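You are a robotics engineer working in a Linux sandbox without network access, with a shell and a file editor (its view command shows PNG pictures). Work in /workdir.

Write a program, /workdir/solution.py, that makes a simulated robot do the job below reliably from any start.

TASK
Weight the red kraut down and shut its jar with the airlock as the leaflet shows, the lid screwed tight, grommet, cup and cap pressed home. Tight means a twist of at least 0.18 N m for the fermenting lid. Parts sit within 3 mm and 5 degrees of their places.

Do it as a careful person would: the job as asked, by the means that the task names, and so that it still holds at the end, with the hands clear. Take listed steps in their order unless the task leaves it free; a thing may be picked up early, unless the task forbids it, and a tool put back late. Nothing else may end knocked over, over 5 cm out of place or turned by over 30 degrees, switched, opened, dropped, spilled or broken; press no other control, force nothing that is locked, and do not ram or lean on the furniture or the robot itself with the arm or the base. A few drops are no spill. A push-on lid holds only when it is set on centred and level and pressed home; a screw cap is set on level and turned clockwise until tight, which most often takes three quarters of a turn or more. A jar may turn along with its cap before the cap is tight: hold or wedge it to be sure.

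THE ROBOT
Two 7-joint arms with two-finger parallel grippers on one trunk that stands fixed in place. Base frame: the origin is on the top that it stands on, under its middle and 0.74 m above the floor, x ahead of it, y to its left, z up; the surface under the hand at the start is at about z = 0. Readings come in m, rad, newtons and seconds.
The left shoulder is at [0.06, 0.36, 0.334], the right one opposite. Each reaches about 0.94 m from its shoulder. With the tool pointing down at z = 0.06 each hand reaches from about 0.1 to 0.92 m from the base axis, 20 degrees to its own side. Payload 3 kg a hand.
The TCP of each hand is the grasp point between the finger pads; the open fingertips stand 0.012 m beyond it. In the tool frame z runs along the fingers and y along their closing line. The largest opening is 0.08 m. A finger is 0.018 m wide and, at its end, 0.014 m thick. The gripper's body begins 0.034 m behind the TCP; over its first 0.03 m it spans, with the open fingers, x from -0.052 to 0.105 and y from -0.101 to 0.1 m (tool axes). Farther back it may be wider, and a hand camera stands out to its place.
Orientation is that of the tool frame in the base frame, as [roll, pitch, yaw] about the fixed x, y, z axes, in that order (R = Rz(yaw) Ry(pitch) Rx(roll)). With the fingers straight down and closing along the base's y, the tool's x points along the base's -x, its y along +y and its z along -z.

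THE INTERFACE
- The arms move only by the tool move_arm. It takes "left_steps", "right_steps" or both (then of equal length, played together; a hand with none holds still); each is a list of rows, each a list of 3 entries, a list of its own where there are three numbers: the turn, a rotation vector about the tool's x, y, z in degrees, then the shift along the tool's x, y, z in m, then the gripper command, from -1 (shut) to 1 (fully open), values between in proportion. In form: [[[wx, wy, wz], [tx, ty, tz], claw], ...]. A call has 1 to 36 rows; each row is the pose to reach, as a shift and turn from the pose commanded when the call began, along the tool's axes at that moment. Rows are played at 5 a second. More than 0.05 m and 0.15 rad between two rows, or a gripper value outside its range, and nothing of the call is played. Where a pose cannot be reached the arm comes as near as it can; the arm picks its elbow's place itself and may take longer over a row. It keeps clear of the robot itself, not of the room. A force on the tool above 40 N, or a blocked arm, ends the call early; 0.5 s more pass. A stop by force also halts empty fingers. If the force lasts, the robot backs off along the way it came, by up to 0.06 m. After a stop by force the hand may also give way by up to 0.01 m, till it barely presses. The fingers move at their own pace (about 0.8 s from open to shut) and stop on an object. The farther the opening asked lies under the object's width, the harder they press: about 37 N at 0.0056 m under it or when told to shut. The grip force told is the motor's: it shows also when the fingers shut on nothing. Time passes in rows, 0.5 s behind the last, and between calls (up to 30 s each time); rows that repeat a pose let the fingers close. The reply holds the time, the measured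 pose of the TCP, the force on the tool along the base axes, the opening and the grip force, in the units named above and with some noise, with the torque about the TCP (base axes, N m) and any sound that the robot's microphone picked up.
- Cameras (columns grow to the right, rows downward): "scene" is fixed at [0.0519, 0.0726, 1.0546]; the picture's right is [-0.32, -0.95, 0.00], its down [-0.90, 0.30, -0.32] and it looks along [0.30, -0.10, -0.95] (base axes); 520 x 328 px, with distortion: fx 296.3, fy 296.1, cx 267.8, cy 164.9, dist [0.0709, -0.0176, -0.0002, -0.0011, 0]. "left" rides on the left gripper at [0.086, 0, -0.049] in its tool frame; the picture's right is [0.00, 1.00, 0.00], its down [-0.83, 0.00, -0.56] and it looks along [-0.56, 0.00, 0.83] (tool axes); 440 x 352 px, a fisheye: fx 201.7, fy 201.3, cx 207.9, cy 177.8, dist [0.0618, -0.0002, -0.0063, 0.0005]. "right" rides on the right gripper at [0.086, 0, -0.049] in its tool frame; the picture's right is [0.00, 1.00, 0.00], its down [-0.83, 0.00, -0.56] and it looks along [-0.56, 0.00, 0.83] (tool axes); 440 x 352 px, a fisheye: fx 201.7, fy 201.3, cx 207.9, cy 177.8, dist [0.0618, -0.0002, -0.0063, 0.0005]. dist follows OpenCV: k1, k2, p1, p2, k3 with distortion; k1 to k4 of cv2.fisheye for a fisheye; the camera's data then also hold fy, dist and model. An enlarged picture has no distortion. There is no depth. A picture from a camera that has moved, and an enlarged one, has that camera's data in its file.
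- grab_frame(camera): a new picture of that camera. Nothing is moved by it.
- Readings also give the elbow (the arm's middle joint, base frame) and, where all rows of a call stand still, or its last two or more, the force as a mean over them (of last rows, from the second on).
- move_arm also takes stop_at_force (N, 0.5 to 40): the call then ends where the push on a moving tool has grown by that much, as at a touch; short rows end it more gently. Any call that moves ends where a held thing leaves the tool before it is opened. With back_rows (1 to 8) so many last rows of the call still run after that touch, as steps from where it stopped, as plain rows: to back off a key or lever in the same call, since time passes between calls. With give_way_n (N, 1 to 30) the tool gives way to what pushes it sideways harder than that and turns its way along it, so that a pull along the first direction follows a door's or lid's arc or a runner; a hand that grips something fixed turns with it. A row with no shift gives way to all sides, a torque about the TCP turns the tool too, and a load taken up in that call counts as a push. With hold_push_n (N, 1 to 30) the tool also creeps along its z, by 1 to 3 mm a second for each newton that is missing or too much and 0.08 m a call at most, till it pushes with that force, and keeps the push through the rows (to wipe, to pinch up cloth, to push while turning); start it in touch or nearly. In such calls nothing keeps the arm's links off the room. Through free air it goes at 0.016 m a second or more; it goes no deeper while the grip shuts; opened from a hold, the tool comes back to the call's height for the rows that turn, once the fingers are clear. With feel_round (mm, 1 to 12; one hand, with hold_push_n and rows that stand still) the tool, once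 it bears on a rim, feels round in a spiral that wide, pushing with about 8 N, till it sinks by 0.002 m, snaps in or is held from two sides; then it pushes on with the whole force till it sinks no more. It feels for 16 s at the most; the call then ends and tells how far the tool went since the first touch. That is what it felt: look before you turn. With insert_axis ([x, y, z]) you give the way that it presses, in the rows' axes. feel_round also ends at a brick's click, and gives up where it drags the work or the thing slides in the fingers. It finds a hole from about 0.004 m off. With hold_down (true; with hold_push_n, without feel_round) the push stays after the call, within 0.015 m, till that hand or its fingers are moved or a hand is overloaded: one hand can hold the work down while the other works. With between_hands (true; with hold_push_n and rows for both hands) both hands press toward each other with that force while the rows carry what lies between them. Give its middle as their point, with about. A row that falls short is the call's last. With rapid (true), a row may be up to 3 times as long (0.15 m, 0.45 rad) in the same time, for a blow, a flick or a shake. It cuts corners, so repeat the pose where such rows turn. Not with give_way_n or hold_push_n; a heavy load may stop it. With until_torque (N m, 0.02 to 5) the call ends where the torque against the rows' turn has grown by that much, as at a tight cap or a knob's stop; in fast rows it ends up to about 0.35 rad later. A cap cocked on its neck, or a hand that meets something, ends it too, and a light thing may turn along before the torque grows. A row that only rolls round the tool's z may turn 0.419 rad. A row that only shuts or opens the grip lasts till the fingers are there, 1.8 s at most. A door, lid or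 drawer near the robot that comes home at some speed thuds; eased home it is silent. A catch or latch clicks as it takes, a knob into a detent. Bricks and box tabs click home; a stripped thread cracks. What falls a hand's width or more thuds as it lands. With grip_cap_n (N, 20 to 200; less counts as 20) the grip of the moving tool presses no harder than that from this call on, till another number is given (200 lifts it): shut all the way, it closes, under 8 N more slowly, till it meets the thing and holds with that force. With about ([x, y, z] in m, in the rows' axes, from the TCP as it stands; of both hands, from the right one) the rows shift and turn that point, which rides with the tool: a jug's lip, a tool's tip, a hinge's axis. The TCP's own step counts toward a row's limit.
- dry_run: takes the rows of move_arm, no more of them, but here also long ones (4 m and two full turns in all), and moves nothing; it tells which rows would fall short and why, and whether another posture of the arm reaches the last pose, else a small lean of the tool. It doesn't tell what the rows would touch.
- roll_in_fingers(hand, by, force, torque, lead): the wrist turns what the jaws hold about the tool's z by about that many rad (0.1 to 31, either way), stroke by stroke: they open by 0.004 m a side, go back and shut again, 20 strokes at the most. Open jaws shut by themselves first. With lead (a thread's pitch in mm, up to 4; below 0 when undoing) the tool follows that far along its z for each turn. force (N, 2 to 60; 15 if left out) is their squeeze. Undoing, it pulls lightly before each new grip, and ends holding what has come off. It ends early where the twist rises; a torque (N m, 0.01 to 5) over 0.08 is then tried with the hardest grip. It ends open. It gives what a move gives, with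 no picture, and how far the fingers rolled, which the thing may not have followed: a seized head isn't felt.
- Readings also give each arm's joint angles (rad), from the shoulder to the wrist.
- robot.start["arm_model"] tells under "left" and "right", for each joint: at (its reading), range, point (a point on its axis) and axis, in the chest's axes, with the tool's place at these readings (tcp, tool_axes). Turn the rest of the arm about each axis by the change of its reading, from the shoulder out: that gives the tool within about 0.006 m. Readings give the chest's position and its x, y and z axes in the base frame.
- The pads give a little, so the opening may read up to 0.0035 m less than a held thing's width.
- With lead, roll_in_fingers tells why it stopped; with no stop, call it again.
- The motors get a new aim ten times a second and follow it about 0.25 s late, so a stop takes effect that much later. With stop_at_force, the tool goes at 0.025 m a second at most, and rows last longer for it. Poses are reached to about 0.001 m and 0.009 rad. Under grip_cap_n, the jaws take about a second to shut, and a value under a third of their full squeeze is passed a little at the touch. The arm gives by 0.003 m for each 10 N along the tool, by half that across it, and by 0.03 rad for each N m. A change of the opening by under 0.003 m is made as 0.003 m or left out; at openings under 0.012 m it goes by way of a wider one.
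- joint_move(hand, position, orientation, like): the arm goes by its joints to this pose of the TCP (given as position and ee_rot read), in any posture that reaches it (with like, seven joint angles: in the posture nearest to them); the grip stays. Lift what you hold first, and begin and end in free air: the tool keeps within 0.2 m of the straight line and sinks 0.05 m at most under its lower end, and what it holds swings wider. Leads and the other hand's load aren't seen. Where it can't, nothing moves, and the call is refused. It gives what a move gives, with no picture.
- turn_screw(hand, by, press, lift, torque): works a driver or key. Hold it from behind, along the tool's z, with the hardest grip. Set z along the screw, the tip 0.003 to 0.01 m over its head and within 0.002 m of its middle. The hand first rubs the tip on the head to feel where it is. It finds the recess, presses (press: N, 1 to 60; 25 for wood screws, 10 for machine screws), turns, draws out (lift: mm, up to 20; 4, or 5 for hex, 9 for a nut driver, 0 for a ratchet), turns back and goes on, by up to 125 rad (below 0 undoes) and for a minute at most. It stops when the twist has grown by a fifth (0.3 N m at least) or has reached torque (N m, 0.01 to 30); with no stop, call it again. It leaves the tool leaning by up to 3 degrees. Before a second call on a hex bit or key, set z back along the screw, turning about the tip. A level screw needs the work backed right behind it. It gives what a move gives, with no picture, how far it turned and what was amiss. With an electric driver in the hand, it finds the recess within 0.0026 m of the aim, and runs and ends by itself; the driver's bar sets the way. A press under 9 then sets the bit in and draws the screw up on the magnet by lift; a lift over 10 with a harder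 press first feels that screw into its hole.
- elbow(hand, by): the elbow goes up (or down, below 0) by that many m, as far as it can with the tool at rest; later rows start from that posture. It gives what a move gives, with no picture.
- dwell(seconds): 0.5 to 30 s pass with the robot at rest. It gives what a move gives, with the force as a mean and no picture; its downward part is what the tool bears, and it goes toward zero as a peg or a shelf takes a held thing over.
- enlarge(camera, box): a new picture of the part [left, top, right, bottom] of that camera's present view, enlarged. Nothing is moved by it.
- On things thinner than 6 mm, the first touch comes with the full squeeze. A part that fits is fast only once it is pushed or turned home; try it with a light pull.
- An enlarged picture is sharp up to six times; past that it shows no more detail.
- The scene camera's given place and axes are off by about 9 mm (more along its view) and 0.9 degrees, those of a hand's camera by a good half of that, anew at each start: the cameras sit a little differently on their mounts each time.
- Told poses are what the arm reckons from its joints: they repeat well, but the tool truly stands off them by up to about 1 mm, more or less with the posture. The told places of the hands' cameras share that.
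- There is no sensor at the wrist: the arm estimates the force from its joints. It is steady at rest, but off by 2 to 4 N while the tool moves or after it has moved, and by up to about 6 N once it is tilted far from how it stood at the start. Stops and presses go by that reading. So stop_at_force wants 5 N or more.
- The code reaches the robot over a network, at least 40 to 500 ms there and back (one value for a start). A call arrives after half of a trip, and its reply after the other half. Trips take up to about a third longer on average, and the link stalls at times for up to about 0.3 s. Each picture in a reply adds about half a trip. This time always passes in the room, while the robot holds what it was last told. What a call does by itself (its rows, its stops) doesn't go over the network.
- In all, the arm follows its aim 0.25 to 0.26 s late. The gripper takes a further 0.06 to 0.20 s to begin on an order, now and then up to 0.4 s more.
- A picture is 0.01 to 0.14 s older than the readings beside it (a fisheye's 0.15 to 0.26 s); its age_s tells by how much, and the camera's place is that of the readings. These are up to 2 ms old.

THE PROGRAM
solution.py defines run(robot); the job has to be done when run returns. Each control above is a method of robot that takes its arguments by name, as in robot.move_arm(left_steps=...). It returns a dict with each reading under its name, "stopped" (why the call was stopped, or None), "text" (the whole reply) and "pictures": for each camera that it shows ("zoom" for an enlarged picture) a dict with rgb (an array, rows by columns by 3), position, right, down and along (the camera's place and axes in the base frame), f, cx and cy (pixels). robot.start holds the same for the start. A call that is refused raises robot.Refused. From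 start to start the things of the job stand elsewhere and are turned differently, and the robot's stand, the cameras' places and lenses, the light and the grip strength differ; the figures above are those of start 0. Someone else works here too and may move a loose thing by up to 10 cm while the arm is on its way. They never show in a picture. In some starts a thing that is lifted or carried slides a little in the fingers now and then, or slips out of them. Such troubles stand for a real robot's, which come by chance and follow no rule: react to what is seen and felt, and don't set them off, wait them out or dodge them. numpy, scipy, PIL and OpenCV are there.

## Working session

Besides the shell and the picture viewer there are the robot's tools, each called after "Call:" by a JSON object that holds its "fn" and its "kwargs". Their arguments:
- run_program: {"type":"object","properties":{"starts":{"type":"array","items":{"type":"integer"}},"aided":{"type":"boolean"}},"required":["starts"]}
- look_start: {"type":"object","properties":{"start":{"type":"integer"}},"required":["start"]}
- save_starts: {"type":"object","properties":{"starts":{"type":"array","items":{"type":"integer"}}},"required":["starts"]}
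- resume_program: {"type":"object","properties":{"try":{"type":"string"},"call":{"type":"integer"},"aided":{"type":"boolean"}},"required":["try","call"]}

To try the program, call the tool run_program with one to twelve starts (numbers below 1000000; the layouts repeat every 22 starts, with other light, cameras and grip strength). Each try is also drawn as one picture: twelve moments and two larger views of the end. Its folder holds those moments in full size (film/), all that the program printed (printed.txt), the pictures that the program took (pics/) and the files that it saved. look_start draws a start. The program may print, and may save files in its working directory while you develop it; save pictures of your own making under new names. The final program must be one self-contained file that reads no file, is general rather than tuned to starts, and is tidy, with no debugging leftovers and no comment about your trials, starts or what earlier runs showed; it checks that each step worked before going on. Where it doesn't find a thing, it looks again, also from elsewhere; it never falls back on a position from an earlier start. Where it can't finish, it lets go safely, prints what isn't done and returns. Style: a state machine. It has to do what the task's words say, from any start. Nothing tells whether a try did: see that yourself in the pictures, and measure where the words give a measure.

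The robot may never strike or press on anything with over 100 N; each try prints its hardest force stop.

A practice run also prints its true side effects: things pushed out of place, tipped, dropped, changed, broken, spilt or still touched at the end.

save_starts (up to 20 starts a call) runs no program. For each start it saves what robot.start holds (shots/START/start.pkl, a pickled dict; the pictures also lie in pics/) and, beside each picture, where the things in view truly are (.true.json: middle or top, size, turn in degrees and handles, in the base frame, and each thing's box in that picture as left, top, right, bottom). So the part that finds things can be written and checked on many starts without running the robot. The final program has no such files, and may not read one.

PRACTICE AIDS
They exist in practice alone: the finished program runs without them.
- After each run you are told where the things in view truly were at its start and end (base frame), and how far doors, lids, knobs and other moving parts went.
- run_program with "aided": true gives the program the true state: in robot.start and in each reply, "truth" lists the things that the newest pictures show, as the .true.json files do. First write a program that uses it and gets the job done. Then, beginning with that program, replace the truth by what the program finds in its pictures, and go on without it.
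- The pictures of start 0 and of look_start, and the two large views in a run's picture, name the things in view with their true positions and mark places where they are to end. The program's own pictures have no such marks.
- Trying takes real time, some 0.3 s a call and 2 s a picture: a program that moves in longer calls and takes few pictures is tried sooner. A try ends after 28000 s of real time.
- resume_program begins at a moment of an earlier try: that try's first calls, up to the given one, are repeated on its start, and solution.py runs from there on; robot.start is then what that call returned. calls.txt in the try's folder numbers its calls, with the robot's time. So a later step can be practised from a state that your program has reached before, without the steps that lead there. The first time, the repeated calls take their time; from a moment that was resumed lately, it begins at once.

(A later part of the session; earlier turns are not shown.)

```bash
cd /workdir && ls && wc -l src/*.py && cat src/p7_job.py
```

```text
build.py
core.py
data.py
ed.py
geo.py
lg
mock.py
mont.py
off.py
pics
runs
shots
show.py
solution.py
sq
src
src_bak_019
src_bak_025
start0
v
    46 src/dev1.py
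    30 src/dev2.py
    30 src/dev3.py
   116 src/devlog.py
   103 src/p0_head.py
   110 src/p1_things.py
   224 src/p2a_view.py
   245 src/p2b_find.py
   196 src/p3_arm.py
   294 src/p4_hand.py
   238 src/p5_lookout.py
    96 src/p6_steps.py
   360 src/p7_job.py
    23 src/probe.py
  2111 total
# ---------------------------------------------------------------- the job

class Job:
    """The state machine. Each state is a method that returns the next one; a setback leads to recover.

    prepare, then for each step: find, pick, examine, set_on, check, and where the part needs it press or
    screw and check again; at last finish. A part that is held the wrong way goes by set_aside."""

    PATIENCE = 14                     # setbacks that one step may take
    AFRESH = 6, 10                    # after so many, the part is put down and the whole table is looked over
    CHECKS = 3                        # times that a part is checked before it is set anew

    def __init__(self, robot):
        self.rig = Rig(robot)
        self.lookout = Lookout(self.rig)
        self.bodies = self.rig.bodies
        self.steps = list(STEPS)      # those still to do
        self.width = 0                # of the part, where it is gripped
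        self.checks = 0               # of the part, since it was picked up
        self.fast = False             # whether it has been pressed or screwed home

    def run(self, state):
        while state:
            try:
                state = state()
            except Setback as setback:
                state = self.note(setback)

    def note(self, setback):
        print(f"{self.step.shape.name}: {setback}")
        self.rig.setbacks += 1
        return self.recover if self.rig.setbacks <= self.PATIENCE else self.give_up

    @property
    def step(self):
        return self.steps[0]

    @property
    def hand(self):
        return self.rig.busy

    @property
    def part(self):
        return self.hand.held() if self.hand.load else self.bodies[self.step.shape]

    def seat(self):
        """The part as it is to sit: on its base, and as near to the jar's axis as that allows."""
        base = self.bodies[self.step.base].foot
        return Body(self.step.shape, [*(base + self.bodies[JAR].foot)[:2] / 2, base[2] + self.step.seat])

    def above_seat(self):
        return self.part.foot[2] - self.seat().foot[2]

    def sits(self, aside, above, tilt):
        """Whether the part is on its seat within the given bounds."""
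        off = norm((self.part.foot - self.bodies[JAR].foot)[:2])
        return off < aside and abs(self.above_seat()) < above and self.part.tilt < tilt

    def worth_fastening(self):
        """Whether the part rests on its seat well enough to be made fast; a lid in its thread always does."""
        threaded = self.step.shape is LID and self.above_seat() < 0.004
        return self.sits(0.004, self.step.proud, self.step.askew) and (self.checks < self.CHECKS or threaded)

    def gripped(self):
        hand = self.hand
        return -0.002 < self.width - hand.opening < 0.004 + self.step.squash and hand.reading("gripper_force") > 1.5

    # ------------------------------------------------------------ getting the part

    def prepare(self):
        """Raises the hands and draws them back from the leaflet, then looks over the table."""
        for hand in self.rig.hands:
            hand.rise(max(0.37 - hand.tool[2, 3], 0))
            hand.line(shift(X * min(0.5 - hand.tool[0, 3], 0)) @ hand.aim, 0.04)
            hand.parking = hand.posture
        for hand in self.rig.hands:
            self.rig.park(hand)
        self.lookout.survey()
        return self.find

    def find(self):
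        if self.rig.setbacks in self.AFRESH:
            self.lookout.survey()
        self.lookout.find(self.seat())
        return self.check if self.worth_fastening() else self.pick

    def pick(self):
        """Goes to the part, makes sure that it is still there, grips it and lifts it."""
        rig, lookout, step, body = self.rig, self.lookout, self.step, self.part
        stack = lookout.stack_points() - self.seat().foot
        tools, widths, costs = step.grasps(body, stack, rig.points(step.shape), lookout.ground)
        index = rig.approach(rig.hands, tools, tools @ shift(-UP * 0.07), costs)
        hand, self.width = self.hand, widths[index]
        hand.set_opening(self.width + PLAY)
        hand.rest()
        others = lookout.hiding(body.middle, step.shape)
        seen = measure(body, [hand.view(body)], stiffness([0.003, 0.003, 0.0007], 1.5), others)
        if not seen:
            raise Setback("it is no longer where it was")
        lookout.know(seen)
        goal = pose(swing(body.axis, seen.axis), seen.middle) @ shift(-body.middle) @ tools[index]
        hand.glide(goal @ shift(-UP * 0.03), within=0.001)
        hand.line(goal, 0.005, stop_at_force=8)
        if norm(hand.tool[:3, 3] - goal[:3, 3]) > 0.003:
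            raise Setback("the fingers met something on the way")
        hand.set_opening(self.width - step.squash if step.squash else 0, grip_cap_n=step.squeeze)
        if step.squash and hand.opening < self.width - step.squash - 0.0025:
            hand.set_opening(max(self.width - step.squash, hand.opening + 0.0031))
        if not self.gripped():
            raise Setback("the fingers did not close on it")
        load = self.bodies.pop(step.shape).moved(inverse(hand.tool))
        centred = step.aside * np.sign(load.middle[1]) if self.width == step.width else 0
        hand.load, self.checks, self.fast = load.moved(shift(Y * (centred - load.middle[1]))), 0, False
        hand.line(shift(UP * 0.02) @ hand.aim, 0.005)
        hand.rise(0.05)
        return self.examine

    def examine(self):
        """Measures the load, and decides whether it can go to its seat as it is held."""
        self.hand.rest()
        if not self.gripped():
            raise Setback("it slipped out of the fingers")
        return self.set_on if self.measure_load() and self.let_go_height() is not None else self.set_aside

    def measure_load(self):
        dent = max(self.width - self.hand.opening - 0.0005, 0) if self.step.squash else 0
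        return self.lookout.measure_load(1 - dent / (2 * self.step.shape.radius))

    def let_go_height(self):
        """How far above its seat the load can be let go; None if the way it is held won't do."""
        if self.width != self.step.width:
            return None
        return self.step.let_go_height(inverse(self.hand.load.frame), self.lookout.stack_points() - self.seat().foot)

    # ------------------------------------------------------------ setting it down

    def set_on(self):
        """Carries the part over the jar, measures its base, lowers it to its seat and lets go."""
        rig, lookout, hand, step = self.rig, self.lookout, self.hand, self.step
        seat = self.seat()
        clear = lookout.stack_points()[:, 2].max() - seat.foot[2]
        offsets, costs = self.viewpoints(clear)
        spins = seat.frame @ pose(turn(UP, np.radians(np.arange(0, 360, 15))))[:, None]
        tools, starts = (spins @ shift(away) @ inverse(hand.load.frame) for away in (0 * offsets, offsets))
        rig.approach([hand], tools.reshape(-1, 4, 4), starts.reshape(-1, 4, 4), np.tile(costs, len(spins)))
        hand.rest()
        lookout.find_stack([hand.view()], seat.foot, lookout.MOVED)
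        if norm(self.seat().foot - seat.foot) > 0.015:
            raise Setback("the jar has been moved")
        views = [hand.view(self.bodies[step.base])]
        if not lookout.measure_base(step.base, views):
            raise Setback(f"the {step.base.name} is not made out")
        hand.glide(self.aligned(clear + 0.012))
        hand.rest()
        if not self.measure_load() or self.part.tilt > 10 or self.let_go_height() is None:
            raise Setback("it has shifted in the fingers")
        lookout.measure_base(step.base, views + [hand.view(self.bodies[step.base])])
        height = self.let_go_height()
        hand.glide(self.aligned(clear + 0.004), within=0.0005)
        hand.line(self.aligned(height or -0.003), 0.003, stop_at_force=7)
        if self.above_seat() > height + step.proud:
            raise Setback("it does not go down to its seat")
        self.let_go()
        self.lookout.suppose(self.seat().moved(shift(UP * max(self.above_seat() - height, 0))))
        return self.check

    def viewpoints(self, clear):
        """The best shifts of the load off its seat, in its own axes, to see the base past it; and their costs."""
        hand, hold = self.hand, inverse(self.hand.load.frame)
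        back = unit(np.cross(hold[:3, 1], UP))
        offsets = grid([0.04, 0.065, 0.09, 0.115], [0, 0.03, -0.03, 0.06, -0.06], [clear + 0.025, clear + 0.05])
        offsets = offsets @ np.array([back, np.cross(UP, back), UP])
        marks = self.bodies[self.step.base].points()
        marks = marks[marks[:, 2] > marks[:, 2].max() - 0.024][::3]
        costs = []
        for tool in self.seat().frame @ shift(offsets) @ hold:
            sight = Sight(hand.lens, tool, hand.mount, hand.opening, [hand.load.moved(tool)])
            costs.append(10 * (1 - sight.sees(marks).mean()) + 40 * norm(sight.eye - marks.mean(0)))
        best = np.argsort(costs)[:3]
        return offsets[best], np.array(costs)[best]

    def aligned(self, height):
        """The tool pose that has the load upright, so high above its seat."""
        return pose(swing(self.part.axis, UP), self.seat().at(height)) @ shift(-self.part.foot) @ self.hand.tool

    def let_go(self):
        hand = self.hand
        self.lookout.suppose(hand.held())
        hand.load = None
        hand.set_opening(self.width + PLAY, grip_cap_n=200)
        hand.line(hand.aim @ shift(-UP * 0.025), 0.008)
        hand.rise(0.06)
        hand.set_opening(OPEN)

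    def set_aside(self):
        """Puts the part down on a free spot, turned so that it can be gripped better."""
        rig, hand, ground, shape = self.rig, self.hand, self.lookout.ground, self.step.shape
        edges = gripper_edges(self.width + PLAY)
        ways, rests = [], {0: 9 * (shape is CUP), 180: 12, **dict.fromkeys(shape.lies, 1)}
        for tool in pose(pointing_down(0, np.arange(-40, 62, 3))):
            body = hand.load.moved(tool)
            fall = max(0.003 - carry(tool, edges)[:, 2].min() + body.lowest(), 0)
            awkward = min(cost + abs(body.tilt - tilt) / 4 for tilt, cost in rests.items())
            ways.append((awkward + 100 * fall + 50 * (fall > 0.008),
                         shift(UP * (fall - body.lowest()) - body.middle * [1, 1, 0]) @ tool))
        spots = grid(spaced(0.22, 0.42, 0.02), spaced(-0.44, 0.44, 0.02), [0])
        spots = spots[np.min([norm((spots - each.arm.point[0])[:, :2]) for each in rig.hands], 0) > 0.25]
        spots[:, 2] = ground.level(spots)
        ring = turn(UP, np.radians(np.arange(0, 360, 30))) @ X * (shape.reach + 0.025)
        even = (ground.level(spots[:, None] + ring) == spots[:, 2:]).all(1) & (spots[:, 2] < 2 * BOARD)
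        things = rig.points()
        room = np.minimum(cKDTree(things).query(spots + UP * 0.02)[0], 0.12)
        chance = 0.01 * (1 + rig.setbacks) * rig.rng.random(len(spots))
        spots = spots[np.argsort(0.1 * norm(spots - hand.tool[:3, 3]) - room * even + chance)[:8]]
        tools = pose(turn(UP, np.radians(np.arange(0, 360, 20)))[:, None], spots).reshape(-1, 4, 4)
        tools = tools @ min(ways, key=lambda way: way[0])[1]
        tools = tools[[ground.gap(carry(tool, edges)) > 0.002 and gripper_gap(tool, OPEN, things) > 0.012
                       for tool in tools]]
        index = rig.approach([hand], tools, shift(UP * 0.06) @ tools)
        hand.line(tools[index], 0.005, stop_at_force=6)
        self.let_go()
        rig.setbacks += 1
        return self.find if rig.setbacks <= self.PATIENCE else self.give_up

    # ------------------------------------------------------------ making it fast

    def check(self):
        """Looks at the part that was set: it is home, is still to be made fast, or has to be set anew."""
        step = self.step
        self.lookout.measure_set(step.shape)
        fasten = self.screw if step.shape is LID else self.press if step.press else None
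        if (self.fast or not fasten) and self.sits(*HOME):
            foot = self.seat().foot
            self.lookout.know(Body(step.shape, foot if fasten else [*self.part.foot[:2], foot[2]]))
            self.lookout.stack.append(self.steps.pop(0).shape)
            self.rig.setbacks = 0
            self.checks, self.fast = 0, False
            return self.find if self.steps else self.finish
        self.checks += 1
        if fasten and self.worth_fastening():
            return fasten
        raise Setback("it does not sit as it should")

    def touch_down(self, height, opening):
        """Comes straight down on the part that was set, until the fingertips touch it at a height on it."""
        hand, shape = self.hand, self.step.shape
        tools = pose(pointing_down(np.arange(0, 360, 15)), self.part.at(height) + UP * FINGERTIP)
        self.rig.approach([hand], tools, shift(UP * 0.05) @ tools, 40 * abs(tools[:, :3, 0] @ self.part.axis))
        hand.rest()
        if not self.lookout.measure_base(shape, [hand.view(self.part)]):
            raise Setback("it is no longer where it was")
        hand.set_opening(opening)
        goal = pose(hand.aim[:3, :3], self.part.at(height) + UP * FINGERTIP)
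        hand.glide(shift(UP * (shape.height - height + 0.006)) @ goal, within=0.0007)
        if not hand.line(shift(-UP * 0.008) @ goal, 0.003, stop_at_force=6)["stopped"]:
            raise Setback("the fingertips did not meet it")
        if hand.tool[2, 3] > goal[2, 3] + 0.005:
            raise Setback("the fingertips met something else")

    def felt_above_seat(self, height):
        """How far above its seat the part is, by the fingertips that rest at a height on it."""
        return self.hand.tool[2, 3] - FINGERTIP - self.seat().at(height)[2]

    def press(self):
        """Presses the part with the fingertips, harder and harder, until it snaps in or is felt to be down."""
        hand, (height, opening) = self.hand, self.step.press
        self.touch_down(height, opening)
        for force in (8, 14, 20, 26, 31):
            reply = hand.line(hand.aim, hold=8, hold_push_n=force)
            enough = force > (25 if self.step.shape is SEAL else 30)
            self.fast = "snap" in reply["text"] or (enough and self.felt_above_seat(height) < 0.0013)
            if self.fast:
                break
        hand.rise(0.04)
        hand.set_opening(OPEN)
        return self.check

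    def screw(self):
        """Screws the lid on by its knob, pressing down so that the jar cannot turn along.

        It is tight once the twist has stopped three strokes in a row; if it is not down by then, it is undone."""
        hand, self.width = self.hand, self.step.width
        self.touch_down(LID_TOP, self.width + 2 * PLAY)
        stalls = turned = 0
        for stroke in range(30):
            if stroke == 0 or hand.posture[6] > hand.arm.high[6] - (0.4 if stalls else 1.9):
                self.take_knob()
            hand.bear(16)
            before = hand.posture[6]
            stopped = hand.roll(*((12, 1.5) if stalls else (87, 2.5)), PITCH, until_torque=TWIST)["stopped"] or ""
            stalls, turned = stalls + 1 if "torque grew" in stopped else 0, turned + hand.posture[6] - before
            if stalls == 3 or turned > 5 * np.pi:
                break
        self.fast = stalls == 3 and self.felt_above_seat(LID_TOP) < 0.0022
        hand.set_opening(self.width + 2 * PLAY)
        if stalls == 3 and not self.fast:
            hand.call("roll_in_fingers", hand=hand.side, by=-turned - 1, force=35, lead=-PITCH / MM)
            hand.aim, self.checks = hand.tool, self.CHECKS
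            hand.set_opening(self.width + 2 * PLAY)
        hand.rise(0.04)
        hand.set_opening(OPEN)
        return self.check

    def take_knob(self):
        """Winds the wrist back, and grips the lid's knob with the fingertips resting on the lid."""
        hand = self.hand
        hand.set_opening(self.width + 2 * PLAY)
        hand.rise(0.009)
        hand.roll(np.degrees(hand.arm.low[6] + 0.55 - hand.posture[6]), 20)
        hand.line(shift(-UP * 0.014) @ hand.aim, 0.003, stop_at_force=5)
        hand.set_opening(0, grip_cap_n=40)
        if not self.gripped():
            raise Setback("the fingers did not close on its knob")

    # ------------------------------------------------------------ setbacks and the end

    def recover(self):
        """Backs the hand off, and takes the step up again from what it has or has not in its fingers."""
        self.back_off()
        if self.hand.load:
            return self.set_aside if self.rig.setbacks + 1 in self.AFRESH else self.examine
        return self.find if self.lookout.ground else self.prepare

    def back_off(self):
        hand, lookout = self.hand, self.lookout
        if hand.load and not self.gripped():
            lost, hand.load = hand.held(), None
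            fallen = Body(lost.shape, [*lost.foot[:2], BOARD])
            lookout.suppose(self.seat().moved(shift(UP * self.step.proud)) if lookout.on_jar(lost) else fallen)
        if not hand.load and hand.asked_opening < self.width:
            hand.set_opening(self.width + PLAY, grip_cap_n=200)
        if hand.tool[2, 3] < 0.3:
            hand.rise(0.06)
        if not hand.load:
            hand.set_opening(OPEN)

    def give_up(self):
        """Puts down what is held, and tells what is left undone."""
        print("Not done:", ", ".join(step.shape.name for step in self.steps))
        for _ in range(3):
            with contextlib.suppress(Setback):
                self.back_off()
                if self.hand.load:
                    self.set_aside()
                break
        return self.finish

    def finish(self):
        """Gets both hands clear."""
        for hand in self.rig.hands:
            with contextlib.suppress(Setback):
                self.rig.park(hand)
        if not self.steps:
            print("Done: the kraut is weighted down and the jar is shut with its airlock.")
        return None


def run(robot):
    job = Job(robot)
    job.run(job.prepare)
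```

```bash
cd /workdir && cat src/p3_arm.py src/p4_hand.py
```

```text
# ---------------------------------------------------------------- arms and free space

FINGERTIP = 0.012                     # how far the fingertips stand beyond the TCP
JOINT_WEIGHT = np.array([1.0, 1.0, 0.8, 0.8, 0.5, 0.5, 0.3])
EASY_RANGE = [-2.2, -9, -1.9, -9, -2.4, 0.08, -9], [2.2, 9, 1.9, 9, 2.4, 9, 9]     # keeps the arm from twisting up
GRIPPER_BALLS = MM * np.array(        # millimetres: centre in the tool's axes and radius
    [[0, y, -66, 42] for y in (-70, -25, 25, 70)] + [[-38, 0, -58, 27], [50, 0, -65, 30], [84, 0, -60, 33]]
    + [[0, 0, -120, 52], [0, 55, -122, 38], [0, 0, -165, 52], [0, 0, -207, 55], [0, 0, -243, 50]])


def gripper_boxes(opening):
    """Fingertips, finger links, body, plug and camera as (low, high) corners in the tool's axes."""
    half = opening / 2 / MM
    boxes = [[[-9, half, -8], [9, half + 14.5, 12]], [[-9, -half - 14.5, -8], [9, -half, 12]],
             [[-10.5, half, -34], [10.5, half + 25.5, -8]], [[-10.5, -half - 25.5, -34], [10.5, -half, -8]],
             [[-30, -102, -130], [30, 102, -34]], [[-53, -18, -78], [-30, 18, -38]],
             [[30, -28, -90], [107, 28, -34]]]
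    return MM * np.array(boxes)


def gripper_edges(opening):
    """Points along the edges of the gripper's boxes."""
    out = []
    for low, high in gripper_boxes(opening):
        points = grid(*(np.linspace(a, b, 3 + int((b - a) / 0.025)) for a, b in zip(low, high)))
        out.append(points[(np.isclose(points, low) | np.isclose(points, high)).sum(1) > 1])
    return np.vstack(out)


def gripper_gap(tool, opening, points):
    """Distance from the gripper to the nearest of the points, its body counted a little larger."""
    boxes = gripper_boxes(opening)
    near = carry(inverse(tool), points)
    near = near[(abs(near - [0.027, 0, -0.06]) < [0.105, 0.125, 0.095]).all(1)]
    beyond = np.maximum(boxes[:, :1] - near, near - boxes[:, 1:])
    gaps = norm(np.maximum(beyond, 0)) + np.minimum(beyond.max(-1), 0)
    return (gaps - 0.002 * (np.arange(len(boxes)) > 3)[:, None]).min(initial=0.02)


def angle_about(axis, start, end):
    return np.arctan2(dot(np.cross(start, end), axis), dot(start, end) - dot(start, axis) * dot(end, axis))


def two_turns(first, second, start, end, branch):
    """Angles about two square axes such that turn(first) turn(second) takes start to end; else NaN."""
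    a, b = dot(end, first), dot(start, second)
    rest = dot(start, start) - a * a - b * b
    height = branch * np.sqrt(np.where(rest > -1e-6, abs(rest), np.nan))
    middle = a[:, None] * first + b[:, None] * second + height[:, None] * np.cross(first, second)
    return angle_about(first, middle, end), angle_about(second, start, middle)


class Arm:
    """Kinematics of one arm, and balls that cover its links."""

    def __init__(self, side, start):
        model = start["arm_model"][side]
        chest = pose(np.array(start["chest axes"]).T, start["chest position"])
        self.at = np.array(model["at"])
        self.low, self.high = np.clip(np.array(model["range"]).T, *EASY_RANGE)
        self.point = carry(chest, np.array(model["point"]))
        self.axis = unit(np.array(model["axis"]) @ chest[:3, :3].T)
        self.tool = chest @ pose(np.array(model["tool_axes"]).T, model["tcp"])
        shoulder, _, upper, elbow, wrist = self.point[:5]
        fore = wrist + self.axis[4] * ((elbow - wrist) @ self.axis[4])
        hinge = self.axis
        balls = [(0, shoulder - UP * drop, radius) for drop, radius in ((0.27, 0.1), (0.19, 0.075), (0.11, 0.065))]
        balls += [(1, shoulder + hinge[1] * offset, 0.068) for offset in (-0.06, 0.06)]
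        balls += [(2, shoulder + (upper - shoulder) * part, 0.063) for part in (0.33, 0.57, 0.8)]
        balls += [(4, elbow + hinge[3] * offset, 0.062) for offset in (-0.05, 0.05)]
        balls += [(5, fore + (wrist - fore) * part + hinge[5] * offset, radius) for part, offset, radius in
                  ((0.2, 0, 0.063), (0.42, 0.01, 0.06), (0.6, 0.07, 0.045), (0.8, 0.085, 0.045),
                   (1, 0.075, 0.058), (1, 0, 0.058))]
        self.link, self.centre, self.radius = (np.array(column) for column in zip(*balls))

    def joint(self, i, angle):
        rotation = turn(self.axis[i], angle)
        return pose(rotation, self.point[i] - rotation @ self.point[i])

    def links(self, q):
        """For postures (n, 7): how the base and each link stand off their places in the model."""
        frames = [np.tile(np.eye(4), (len(q), 1, 1))]
        for i in range(7):
            frames.append(frames[-1] @ self.joint(i, q[:, i] - self.at[i]))
        return np.stack(frames, 1)

    def tools(self, q):
        return self.links(q)[:, 7] @ self.tool

    def balls(self, q, extra):
        """Centres (n, m, 3) and radii of the links' balls, then the gripper's and the extra ones."""
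        frames = self.links(q)
        arm = carry(frames[:, self.link], self.centre[:, None])[:, :, 0]
        hand = np.vstack([GRIPPER_BALLS, extra])
        return (np.concatenate([arm, carry(frames[:, 7] @ self.tool, hand[:, :3])], 1),
                np.concatenate([self.radius, hand[:, 3]]))

    def postures(self, tools, count=48):
        """Closed-form postures for tool poses, for a sweep of the last joint: (pose index, q)."""
        index, last = grid(np.arange(len(tools)), np.linspace(self.low[6] + 0.1, self.high[6] - 0.1, count)).T
        index, last = index.astype(int), last - self.at[6]
        sixth = tools[index] @ inverse(self.tool) @ self.joint(6, -last)
        shoulder, elbow, wrist = self.point[0], self.point[3], self.point[4]
        seen = carry(inverse(sixth), shoulder[None])[:, 0] - wrist
        upper, fore = shoulder - elbow, wrist - elbow
        cosine = (upper @ upper + fore @ fore - dot(seen, seen)) / (2 * norm(upper) * norm(fore))
        inner = np.arccos(np.where(abs(cosine) < 1, cosine, np.nan))
        bend = angle_about(self.axis[3], fore, upper) - inner
        goal = carry(self.joint(3, -bend), shoulder[None])[:, 0] - wrist
        found = []
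        for wrist_branch, shoulder_branch in itertools.product((1, -1), repeat=2):
            roll, pitch = two_turns(self.axis[4], self.axis[5], seen, goal, wrist_branch)
            lower = turn(self.axis[3], bend) @ turn(self.axis[4], roll) @ turn(self.axis[5], pitch)
            third = sixth[:, :3, :3] @ np.swapaxes(lower, 1, 2)
            pan, lift = two_turns(self.axis[0], self.axis[1], np.tile(self.axis[2], (len(last), 1)),
                                  third @ self.axis[2], shoulder_branch)
            rest = np.swapaxes(turn(self.axis[0], pan) @ turn(self.axis[1], lift), 1, 2) @ third
            twist = angle_about(self.axis[2], self.axis[1], rest @ self.axis[1])
            found.append(np.stack([pan, lift, twist, bend, roll, pitch, last], 1) + self.at)
        q = (np.vstack(found) - self.low) % (2 * np.pi) + self.low
        good = self.margin(q) > 0.11
        return np.tile(index, 4)[good], q[good]

    def nearest(self, tool, like):
        """The posture for a tool pose that is nearest to another, or None if all are far from it."""
        q = self.postures(tool[None], 240)[1]
        apart = norm((q - like) * JOINT_WEIGHT)
        return q[apart.argmin()] if len(q) and apart.min() < 0.8 else None

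    def margin(self, q):
        return np.minimum(q - self.low, self.high - q).min(-1)

    def strain(self, q):
        """How awkward postures are: near a joint's limit, or far from elbow-up and untwisted."""
        room = np.minimum(q - self.low, self.high - q)
        return ((np.maximum(0.45 - room, 0) / 0.25) ** 2).sum(-1) + (q[:, [0, 2, 4]] ** 2) @ [0.25, 0.35, 0.15]


class Space:
    """Where one arm, with its load, may go: clear of the things, the room and both arms."""

    def __init__(self, arm, load, points, other_balls):
        self.arm, self.load = arm, load
        self.things = cKDTree(points)
        self.other = other_balls

    def gap(self, q, gripper=True):
        """Least clearance of each posture; without gripper, that may come near the table and the things."""
        centres, radii = self.arm.balls(q, self.load)
        links = len(self.arm.radius)
        moving = centres[:, 5:]
        x, y, z = np.moveaxis(moving, -1, 0)
        things = np.minimum(z - BOARD, self.things.query(moving, distance_upper_bound=0.16)[0])
        if not gripper:
            things[:, links - 5:links + 2] = things[:, links - 5 + len(GRIPPER_BALLS):] = 1
        room = [things, REACH_X - x, x - BEHIND_X, REACH_Y[1] - y, y - REACH_Y[0],
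                np.interp(x, *CEILING) - z,
                np.hypot(np.maximum(x - 0.06 + 0.2 * np.maximum(z - 0.12, 0), 0), np.maximum(abs(y) - 0.05, 0)),
                (norm(moving[:, :, None] - self.other[0]) - self.other[1]).min(-1) - 0.01]
        own = norm(centres[:, links - 2:, None] - centres[:, None, :7]) - radii[links - 2:, None] - radii[:7]
        return np.minimum((np.min(room, 0) - radii[5:]).min(1), own.min((1, 2)) - 0.018)

    def clear_between(self, a, b, margin):
        return self.gap(a + (b - a) * spaced(0, 1, 0.05 / max(abs(b - a).max(), 0.05))[:, None]).min() >= margin

    def route(self, start, goal, rng):
        """Postures from start to goal whose straight joint moves are clear; None if none is found."""
        ends = np.array([start, goal])
        margin = min(0.02, self.gap(ends).min() - 0.003)
        if self.clear_between(start, goal, margin):
            return ends
        raised = shift(UP * np.array([[0.05], [0.1], [0.17]]))[:, None] @ self.arm.tools(ends)
        near = start + (goal - start) * rng.random((900, 1))
        near += rng.normal(size=near.shape) * rng.uniform(0.1, 0.8, (len(near), 1))
        nodes = np.vstack([self.arm.postures(raised.reshape(-1, 4, 4), 24)[1], near[self.arm.margin(near) > 0.1]])
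        nodes = nodes[self.arm.tools(nodes)[:, 2, 2] < max(self.arm.tools(ends)[:, 2, 2].max() + 0.15, -0.7)]
        nodes = np.vstack([ends, nodes[self.gap(nodes) > 0.025][:350]])
        cost = norm((nodes[:, None] - nodes) * JOINT_WEIGHT) + 0.25 + 0.1 * self.arm.strain(nodes)
        checked = set()
        for _ in range(400):
            length, before = dijkstra(cost, indices=0, return_predecessors=True)
            if length[1] > 99:
                break
            path = [1]
            while path[-1]:
                path.append(before[path[-1]])
            for a, b in zip(path, path[1:]):
                if (a, b) not in checked and not self.clear_between(nodes[a], nodes[b], margin):
                    cost[a, b] = cost[b, a] = 999
                    break
                checked.add((a, b))
            else:
                return nodes[path[::-1]]
        return None


# ---------------------------------------------------------------- the hands

OPEN = 0.08                           # the largest opening
GIVE = 0.0003                         # how far the arm gives along the tool for each newton


class Hand:
    """Moves one arm and takes its camera's pictures. Both hands share one set of readings."""

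    def __init__(self, robot, side, readings):
        self.robot, self.side, self.readings = robot, side, readings
        self.arm = Arm(side, robot.start)
        self.outward = 1 if side == "left" else -1
        self.aim, self.asked_opening = self.tool, OPEN       # the pose and the opening last commanded
        self.load = None              # what the hand holds, as a body in the tool's axes
        self.parking = self.posture   # the posture in which it waits while the other hand works
        picture = robot.start["pictures"].get(side) or self.call("grab_frame", camera=side)["pictures"][side]
        self.lens = Lens(picture)
        self.mount = inverse(self.tool) @ told_camera(picture)
        self.gain = 1.0
        self.calibrated = False

    def call(self, control, **arguments):
        try:
            reply = getattr(self.robot, control)(**arguments)
        except self.robot.Refused as refusal:
            raise NoWay(f"{control} was refused: {refusal}") from None
        self.readings.update(reply)
        if self.load and "left the tool" in (reply.get("stopped") or ""):
            self.aim = self.tool
            raise Setback("it slipped out of the fingers")
        return reply

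    def reading(self, name):
        return np.array(self.readings[f"{self.side}_{name}"], float)

    @property
    def tool(self):
        return pose(Rotation.from_euler("xyz", self.reading("ee_rot")).as_matrix(), self.reading("position"))

    @property
    def posture(self):
        return self.reading("joint angles")

    @property
    def opening(self):
        return float(self.reading("width"))

    def extra_balls(self):
        """Balls that cover the fingers and the load."""
        balls = [[0, side * (self.opening / 2 + out), z, radius]
                 for side in (1, -1) for out, z, radius in ((0.007, 0.002, 0.014), (0.014, -0.02, 0.018))]
        if self.load:
            points = self.load.points()
            cells = np.unique(np.floor((points - points.min(0)) / 0.03), axis=0, return_inverse=True)[1].ravel()
            for cell in range(cells.max() + 1):
                centre = points[cells == cell].mean(0)
                balls.append([*centre, norm(points[cells == cell] - centre).max()])
        return np.array(balls)

    def rows(self, spin, offset, count, hold=0):
        """Rows that make a turn (degrees) and a shift in even steps, and then stand still."""
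        claw = float(np.clip(2 * self.asked_opening / OPEN - 1, -1, 1))
        return [[(spin * part).tolist(), (offset * part).tolist(), claw]
                for part in np.minimum(np.arange(1, count + hold + 1) / count, 1)]

    def rows_to(self, goal, step, hold=0):
        """Rows along the straight line from the commanded pose to the goal."""
        change = inverse(self.aim) @ goal
        spin, offset = Rotation.from_matrix(change[:3, :3]).as_rotvec(degrees=True), change[:3, 3]
        count = max(min(norm(offset) / step, 36 - hold), norm(offset) / 0.048, norm(spin) / 7, 1)
        return self.rows(spin, offset, int(np.ceil(count)), hold)

    def play(self, rows, goal, **options):
        """Plays rows that end at the goal, and notes where that leaves the commanded pose."""
        reply = self.call("move_arm", **{f"{self.side}_steps": rows}, **options)
        way, miss = unit(goal[:3, 3] - self.aim[:3, 3]), self.tool[:3, 3] - goal[:3, 3]
        if "on the row's line" in reply["text"] and "until_torque" not in options:
            self.aim = shift(way * (miss @ way)) @ goal
        elif reply["stopped"] or "hold_push_n" in options:
            self.aim = self.tool
        else:
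            self.aim = goal
        return reply

    def line(self, goal, step=0.025, hold=0, **options):
        return self.play(self.rows_to(goal, step, hold), goal, **options)

    def roll(self, degrees, step, pitch=0.0, hold=0, **options):
        """Turns the tool about its own z, following a thread of the given pitch."""
        spin, offset = UP * degrees, UP * pitch * degrees / 360
        rows = self.rows(spin, offset, int(abs(degrees) // step) + 1, hold)
        return self.play(rows, self.aim @ pose(turn(UP, np.radians(degrees)), offset), **options)

    def glide(self, goal, step=0.025, within=None):
        """A straight move through free air; if need be it is made good until the tool is within so much."""
        aim = goal
        for _ in range(3):
            reply = self.line(aim, step, **({"stop_at_force": 10} if step < 0.01 else {}))
            if reply["stopped"]:
                raise Setback(f"the {self.side} hand was stopped: {reply['stopped']}")
            if within:
                self.rest()
            miss = goal[:3, 3] - self.tool[:3, 3]
            if norm(miss) > 0.004:
                raise NoWay(f"the {self.side} hand falls short")
            if not within or norm(miss[:2]) < within:
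                return
            aim = shift(0.7 * miss) @ aim

    def rise(self, height):
        self.line(shift(UP * height) @ self.aim, 0.015)

    def bear(self, force):
        """Leans on what the hand touches with about that force, by the arm's own give."""
        for share in (0.8, 0.6):
            self.rest()
            excess = np.clip(self.reading("force")[2] - force, -20, 20)
            if abs(excess) > 3:
                self.rise(share * excess * GIVE)

    def can_reach(self, goal):
        reply = self.call("dry_run", **{f"{self.side}_steps": self.rows_to(goal, 0.025)})
        return not reply.get(f"{self.side} hand would fall short")

    def set_opening(self, opening, **options):
        self.asked_opening = min(opening, OPEN)
        self.line(self.aim, hold=2, **options)

    def hop(self, start, goal):
        """A straight move of the joints, in pieces over which the tool stays near its chord."""
        tools = self.arm.tools(np.linspace(start, goal, 9))
        path = tools[:, :3, 3]
        if (norm(path - np.linspace(path[0], path[-1], 9)).max() > 0.08 or abs(goal - start).max() > 1.8
                or path[:, 2].min() < path[[0, -1], 2].min() - 0.02):
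            self.hop(start, (start + goal) / 2)
            self.hop((start + goal) / 2, goal)
            return
        reply = self.call("joint_move", hand=self.side, position=path[-1].tolist(), like=goal.tolist(),
                          orientation=Rotation.from_matrix(tools[-1, :3, :3]).as_euler("xyz").tolist())
        self.aim = self.tool if reply["stopped"] else tools[-1]
        if reply["stopped"]:
            raise Setback(f"the {self.side} arm was stopped: {reply['stopped']}")

    def rest(self, seconds=0.5):
        self.call("dwell", seconds=seconds)

    def picture(self, points=None):
        """The camera's whole picture, or an enlargement of the part that shows the points."""
        if points is None:
            return self.call("grab_frame", camera=self.side)["pictures"][self.side]
        pixels = self.lens.pixels(carry(inverse(self.tool @ self.mount), points))
        middle = (pixels.min(0) + pixels.max(0)) / 2
        half = np.clip(np.ptp(pixels, axis=0).max() / 2 + 8, 37, 150)
        middle = np.clip(middle, half, self.lens.size - half)
        box = [int(edge) for edge in (*(middle - half), *(middle + half))]
        return self.call("enlarge", camera=self.side, box=box)["pictures"]["zoom"]

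    def view(self, body=None, squeezed=1.0):
        """A view of everything, or a close one of a body.

        For a load that is squeezed to a share of its width, space is stretched to make it round again."""
        points = body and body.middle + 1.3 * body.shape.reach * np.vstack([np.eye(3), -np.eye(3)])
        carried = [self.held()] if self.load and not (body and body.shape is self.load.shape) else []
        scales = np.array([1, squeezed, 1])
        mount = pose(scales[:, None] * self.mount[:3, :3], self.mount[:3, 3] / scales)
        return View(self.picture(points), self.tool, mount, self.opening / squeezed, self.gain, carried)

    def held(self):
        """Where the load is in the room."""
        return self.load.moved(self.tool)

    def calibrate_camera(self):
        """Finds how the camera really sits on the tool, and its colour cast. Needs the table in view."""
        shots = []
        for opening in (0.012, 0.04, OPEN):
            self.set_opening(opening)
            self.rest()
            shots.append((self.picture(carry(self.tool, finger_edges(max(opening, 0.04))[0])), self.opening))
        mount, share = calibrate(shots, self.mount)
        if share > 0.5:
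            self.mount, self.calibrated = mount, True
        self.gain = self.gain * self.view().balance()


class Rig:
    """Both hands, and what is known of the things round them."""

    def __init__(self, robot):
        self.readings = dict(robot.start)
        self.hands = [Hand(robot, side, self.readings) for side in SIDES]
        self.bodies = {}              # shape: where it was last seen, unless it is held
        self.fixtures = grid(spaced(0.45, 0.7, 0.025), spaced(-0.5, 0.45, 0.025), spaced(0.03, 0.28, 0.05))
        self.busy = self.hands[0]     # the hand that works; the other one is parked
        self.setbacks = 0             # in the present step; the more, the more the choice of postures varies
        self.rng = np.random.default_rng(0)

    def other(self, hand):
        return self.hands[hand is self.hands[0]]

    def points(self, *but):
        return np.vstack([self.fixtures] + [body.points() for shape, body in self.bodies.items() if shape not in but])

    def space(self, hand):
        """Where a hand may go while the other one is parked."""
        other = self.other(hand)
        centres, radii = other.arm.balls(other.parking[None], other.extra_balls())
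        return Space(hand.arm, hand.extra_balls(), self.points(), (centres[0], radii))

    def travel(self, hand, posture):
        """Takes the arm to a posture, round everything that is known."""
        for _ in range(3):
            if abs(hand.posture - posture).max() < 0.02:
                return
            path = self.space(hand).route(hand.posture, posture, self.rng)
            if path is None:
                continue
            for stop in path[1:]:
                hand.hop(hand.posture, stop)
                if abs(hand.posture - stop).max() > 0.3:
                    break
            if norm(hand.tool[:3, 3] - hand.arm.tools(posture[None])[0, :3, 3]) < 0.01:
                return
        raise NoWay(f"no free way for the {hand.side} arm")

    def ranked(self, hand, tools, costs=0.0, space=None, gripper=True, each=3):
        """Clear postures for the tool poses, the best first: (cost, pose index, posture)."""
        index, q = hand.arm.postures(tools, 120)
        cost = (costs + self.setbacks * self.rng.random(len(tools)))[index]
        cost = cost + hand.arm.strain(q) + 0.25 * norm((q - hand.posture) * JOINT_WEIGHT)
        order = np.argsort(cost)
        space, taken = space or self.space(hand), np.zeros(len(tools), int)
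        for chunk in np.array_split(order, len(order) // 300 + 1):
            chunk = chunk[taken[index[chunk]] < each]
            for i in chunk[space.gap(q[chunk], gripper) > 0.008] if len(chunk) else ():
                taken[index[i]] += 1
                if taken[index[i]] <= each:
                    yield cost[i], index[i], q[i]

    def go(self, hand, tools, costs=0.0):
        """Takes the hand to the best of the tool poses that it can get to; tells which."""
        trouble = NoWay(f"the {hand.side} hand cannot get there")
        for _, index, posture in itertools.islice(self.ranked(hand, tools, costs, each=1), 5):
            try:
                self.travel(hand, posture)
                return index
            except NoWay as no_way:
                trouble = no_way
        raise trouble

    def approaches(self, hand, tools, starts, costs):
        """Ways to reach tool poses along straight lines from their starts, or from above these.

        Yields (cost, pose index, posture to begin in), the best first."""
        space = self.space(hand)
        for cost, index, posture in itertools.islice(self.ranked(hand, tools, costs, space, False, 2), 150):
            for rise in (0, 0.04, 0.08, 0.12):
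                posture = hand.arm.nearest(shift(UP * rise) @ starts[index], posture)
                if posture is None or space.gap(posture[None], False) < 0.005:
                    break
                if space.gap(posture[None]) > 0.005:
                    yield cost, index, posture
                    break

    def approach(self, hands, tools, starts, costs=0.0):
        """Takes the hand that suits best to the start for one of the tool poses; tells which pose."""
        ways = [(*way, hand) for hand in hands
                for way in itertools.islice(self.approaches(hand, tools, starts, costs), 4)]
        trouble = NoWay("no hand can get there")
        for _, index, posture, hand in sorted(ways, key=lambda way: way[0]):
            try:
                self.take_turn(hand)
                self.travel(hand, posture)
                if hand.can_reach(tools[index]):
                    if norm(hand.aim - starts[index]).max() > 0.002:
                        hand.glide(starts[index])
                    return index
            except NoWay as no_way:
                trouble = no_way
        raise trouble

    def take_turn(self, hand):
        """Makes a hand the one that works, and gets the other out of its way."""
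        if hand is not self.busy:
            self.park(self.busy)
            self.busy = hand

    def park(self, hand):
        places = grid([0.3, 0.36], hand.outward * np.array([0.45, 0.5]), [0.38])
        if norm(places - hand.tool[:3, 3]).min() > 0.03:
            self.go(hand, pose(pointing_down(spaced(-60, 60, 30), 15)[:, None], places).reshape(-1, 4, 4))
        hand.parking = hand.posture
```

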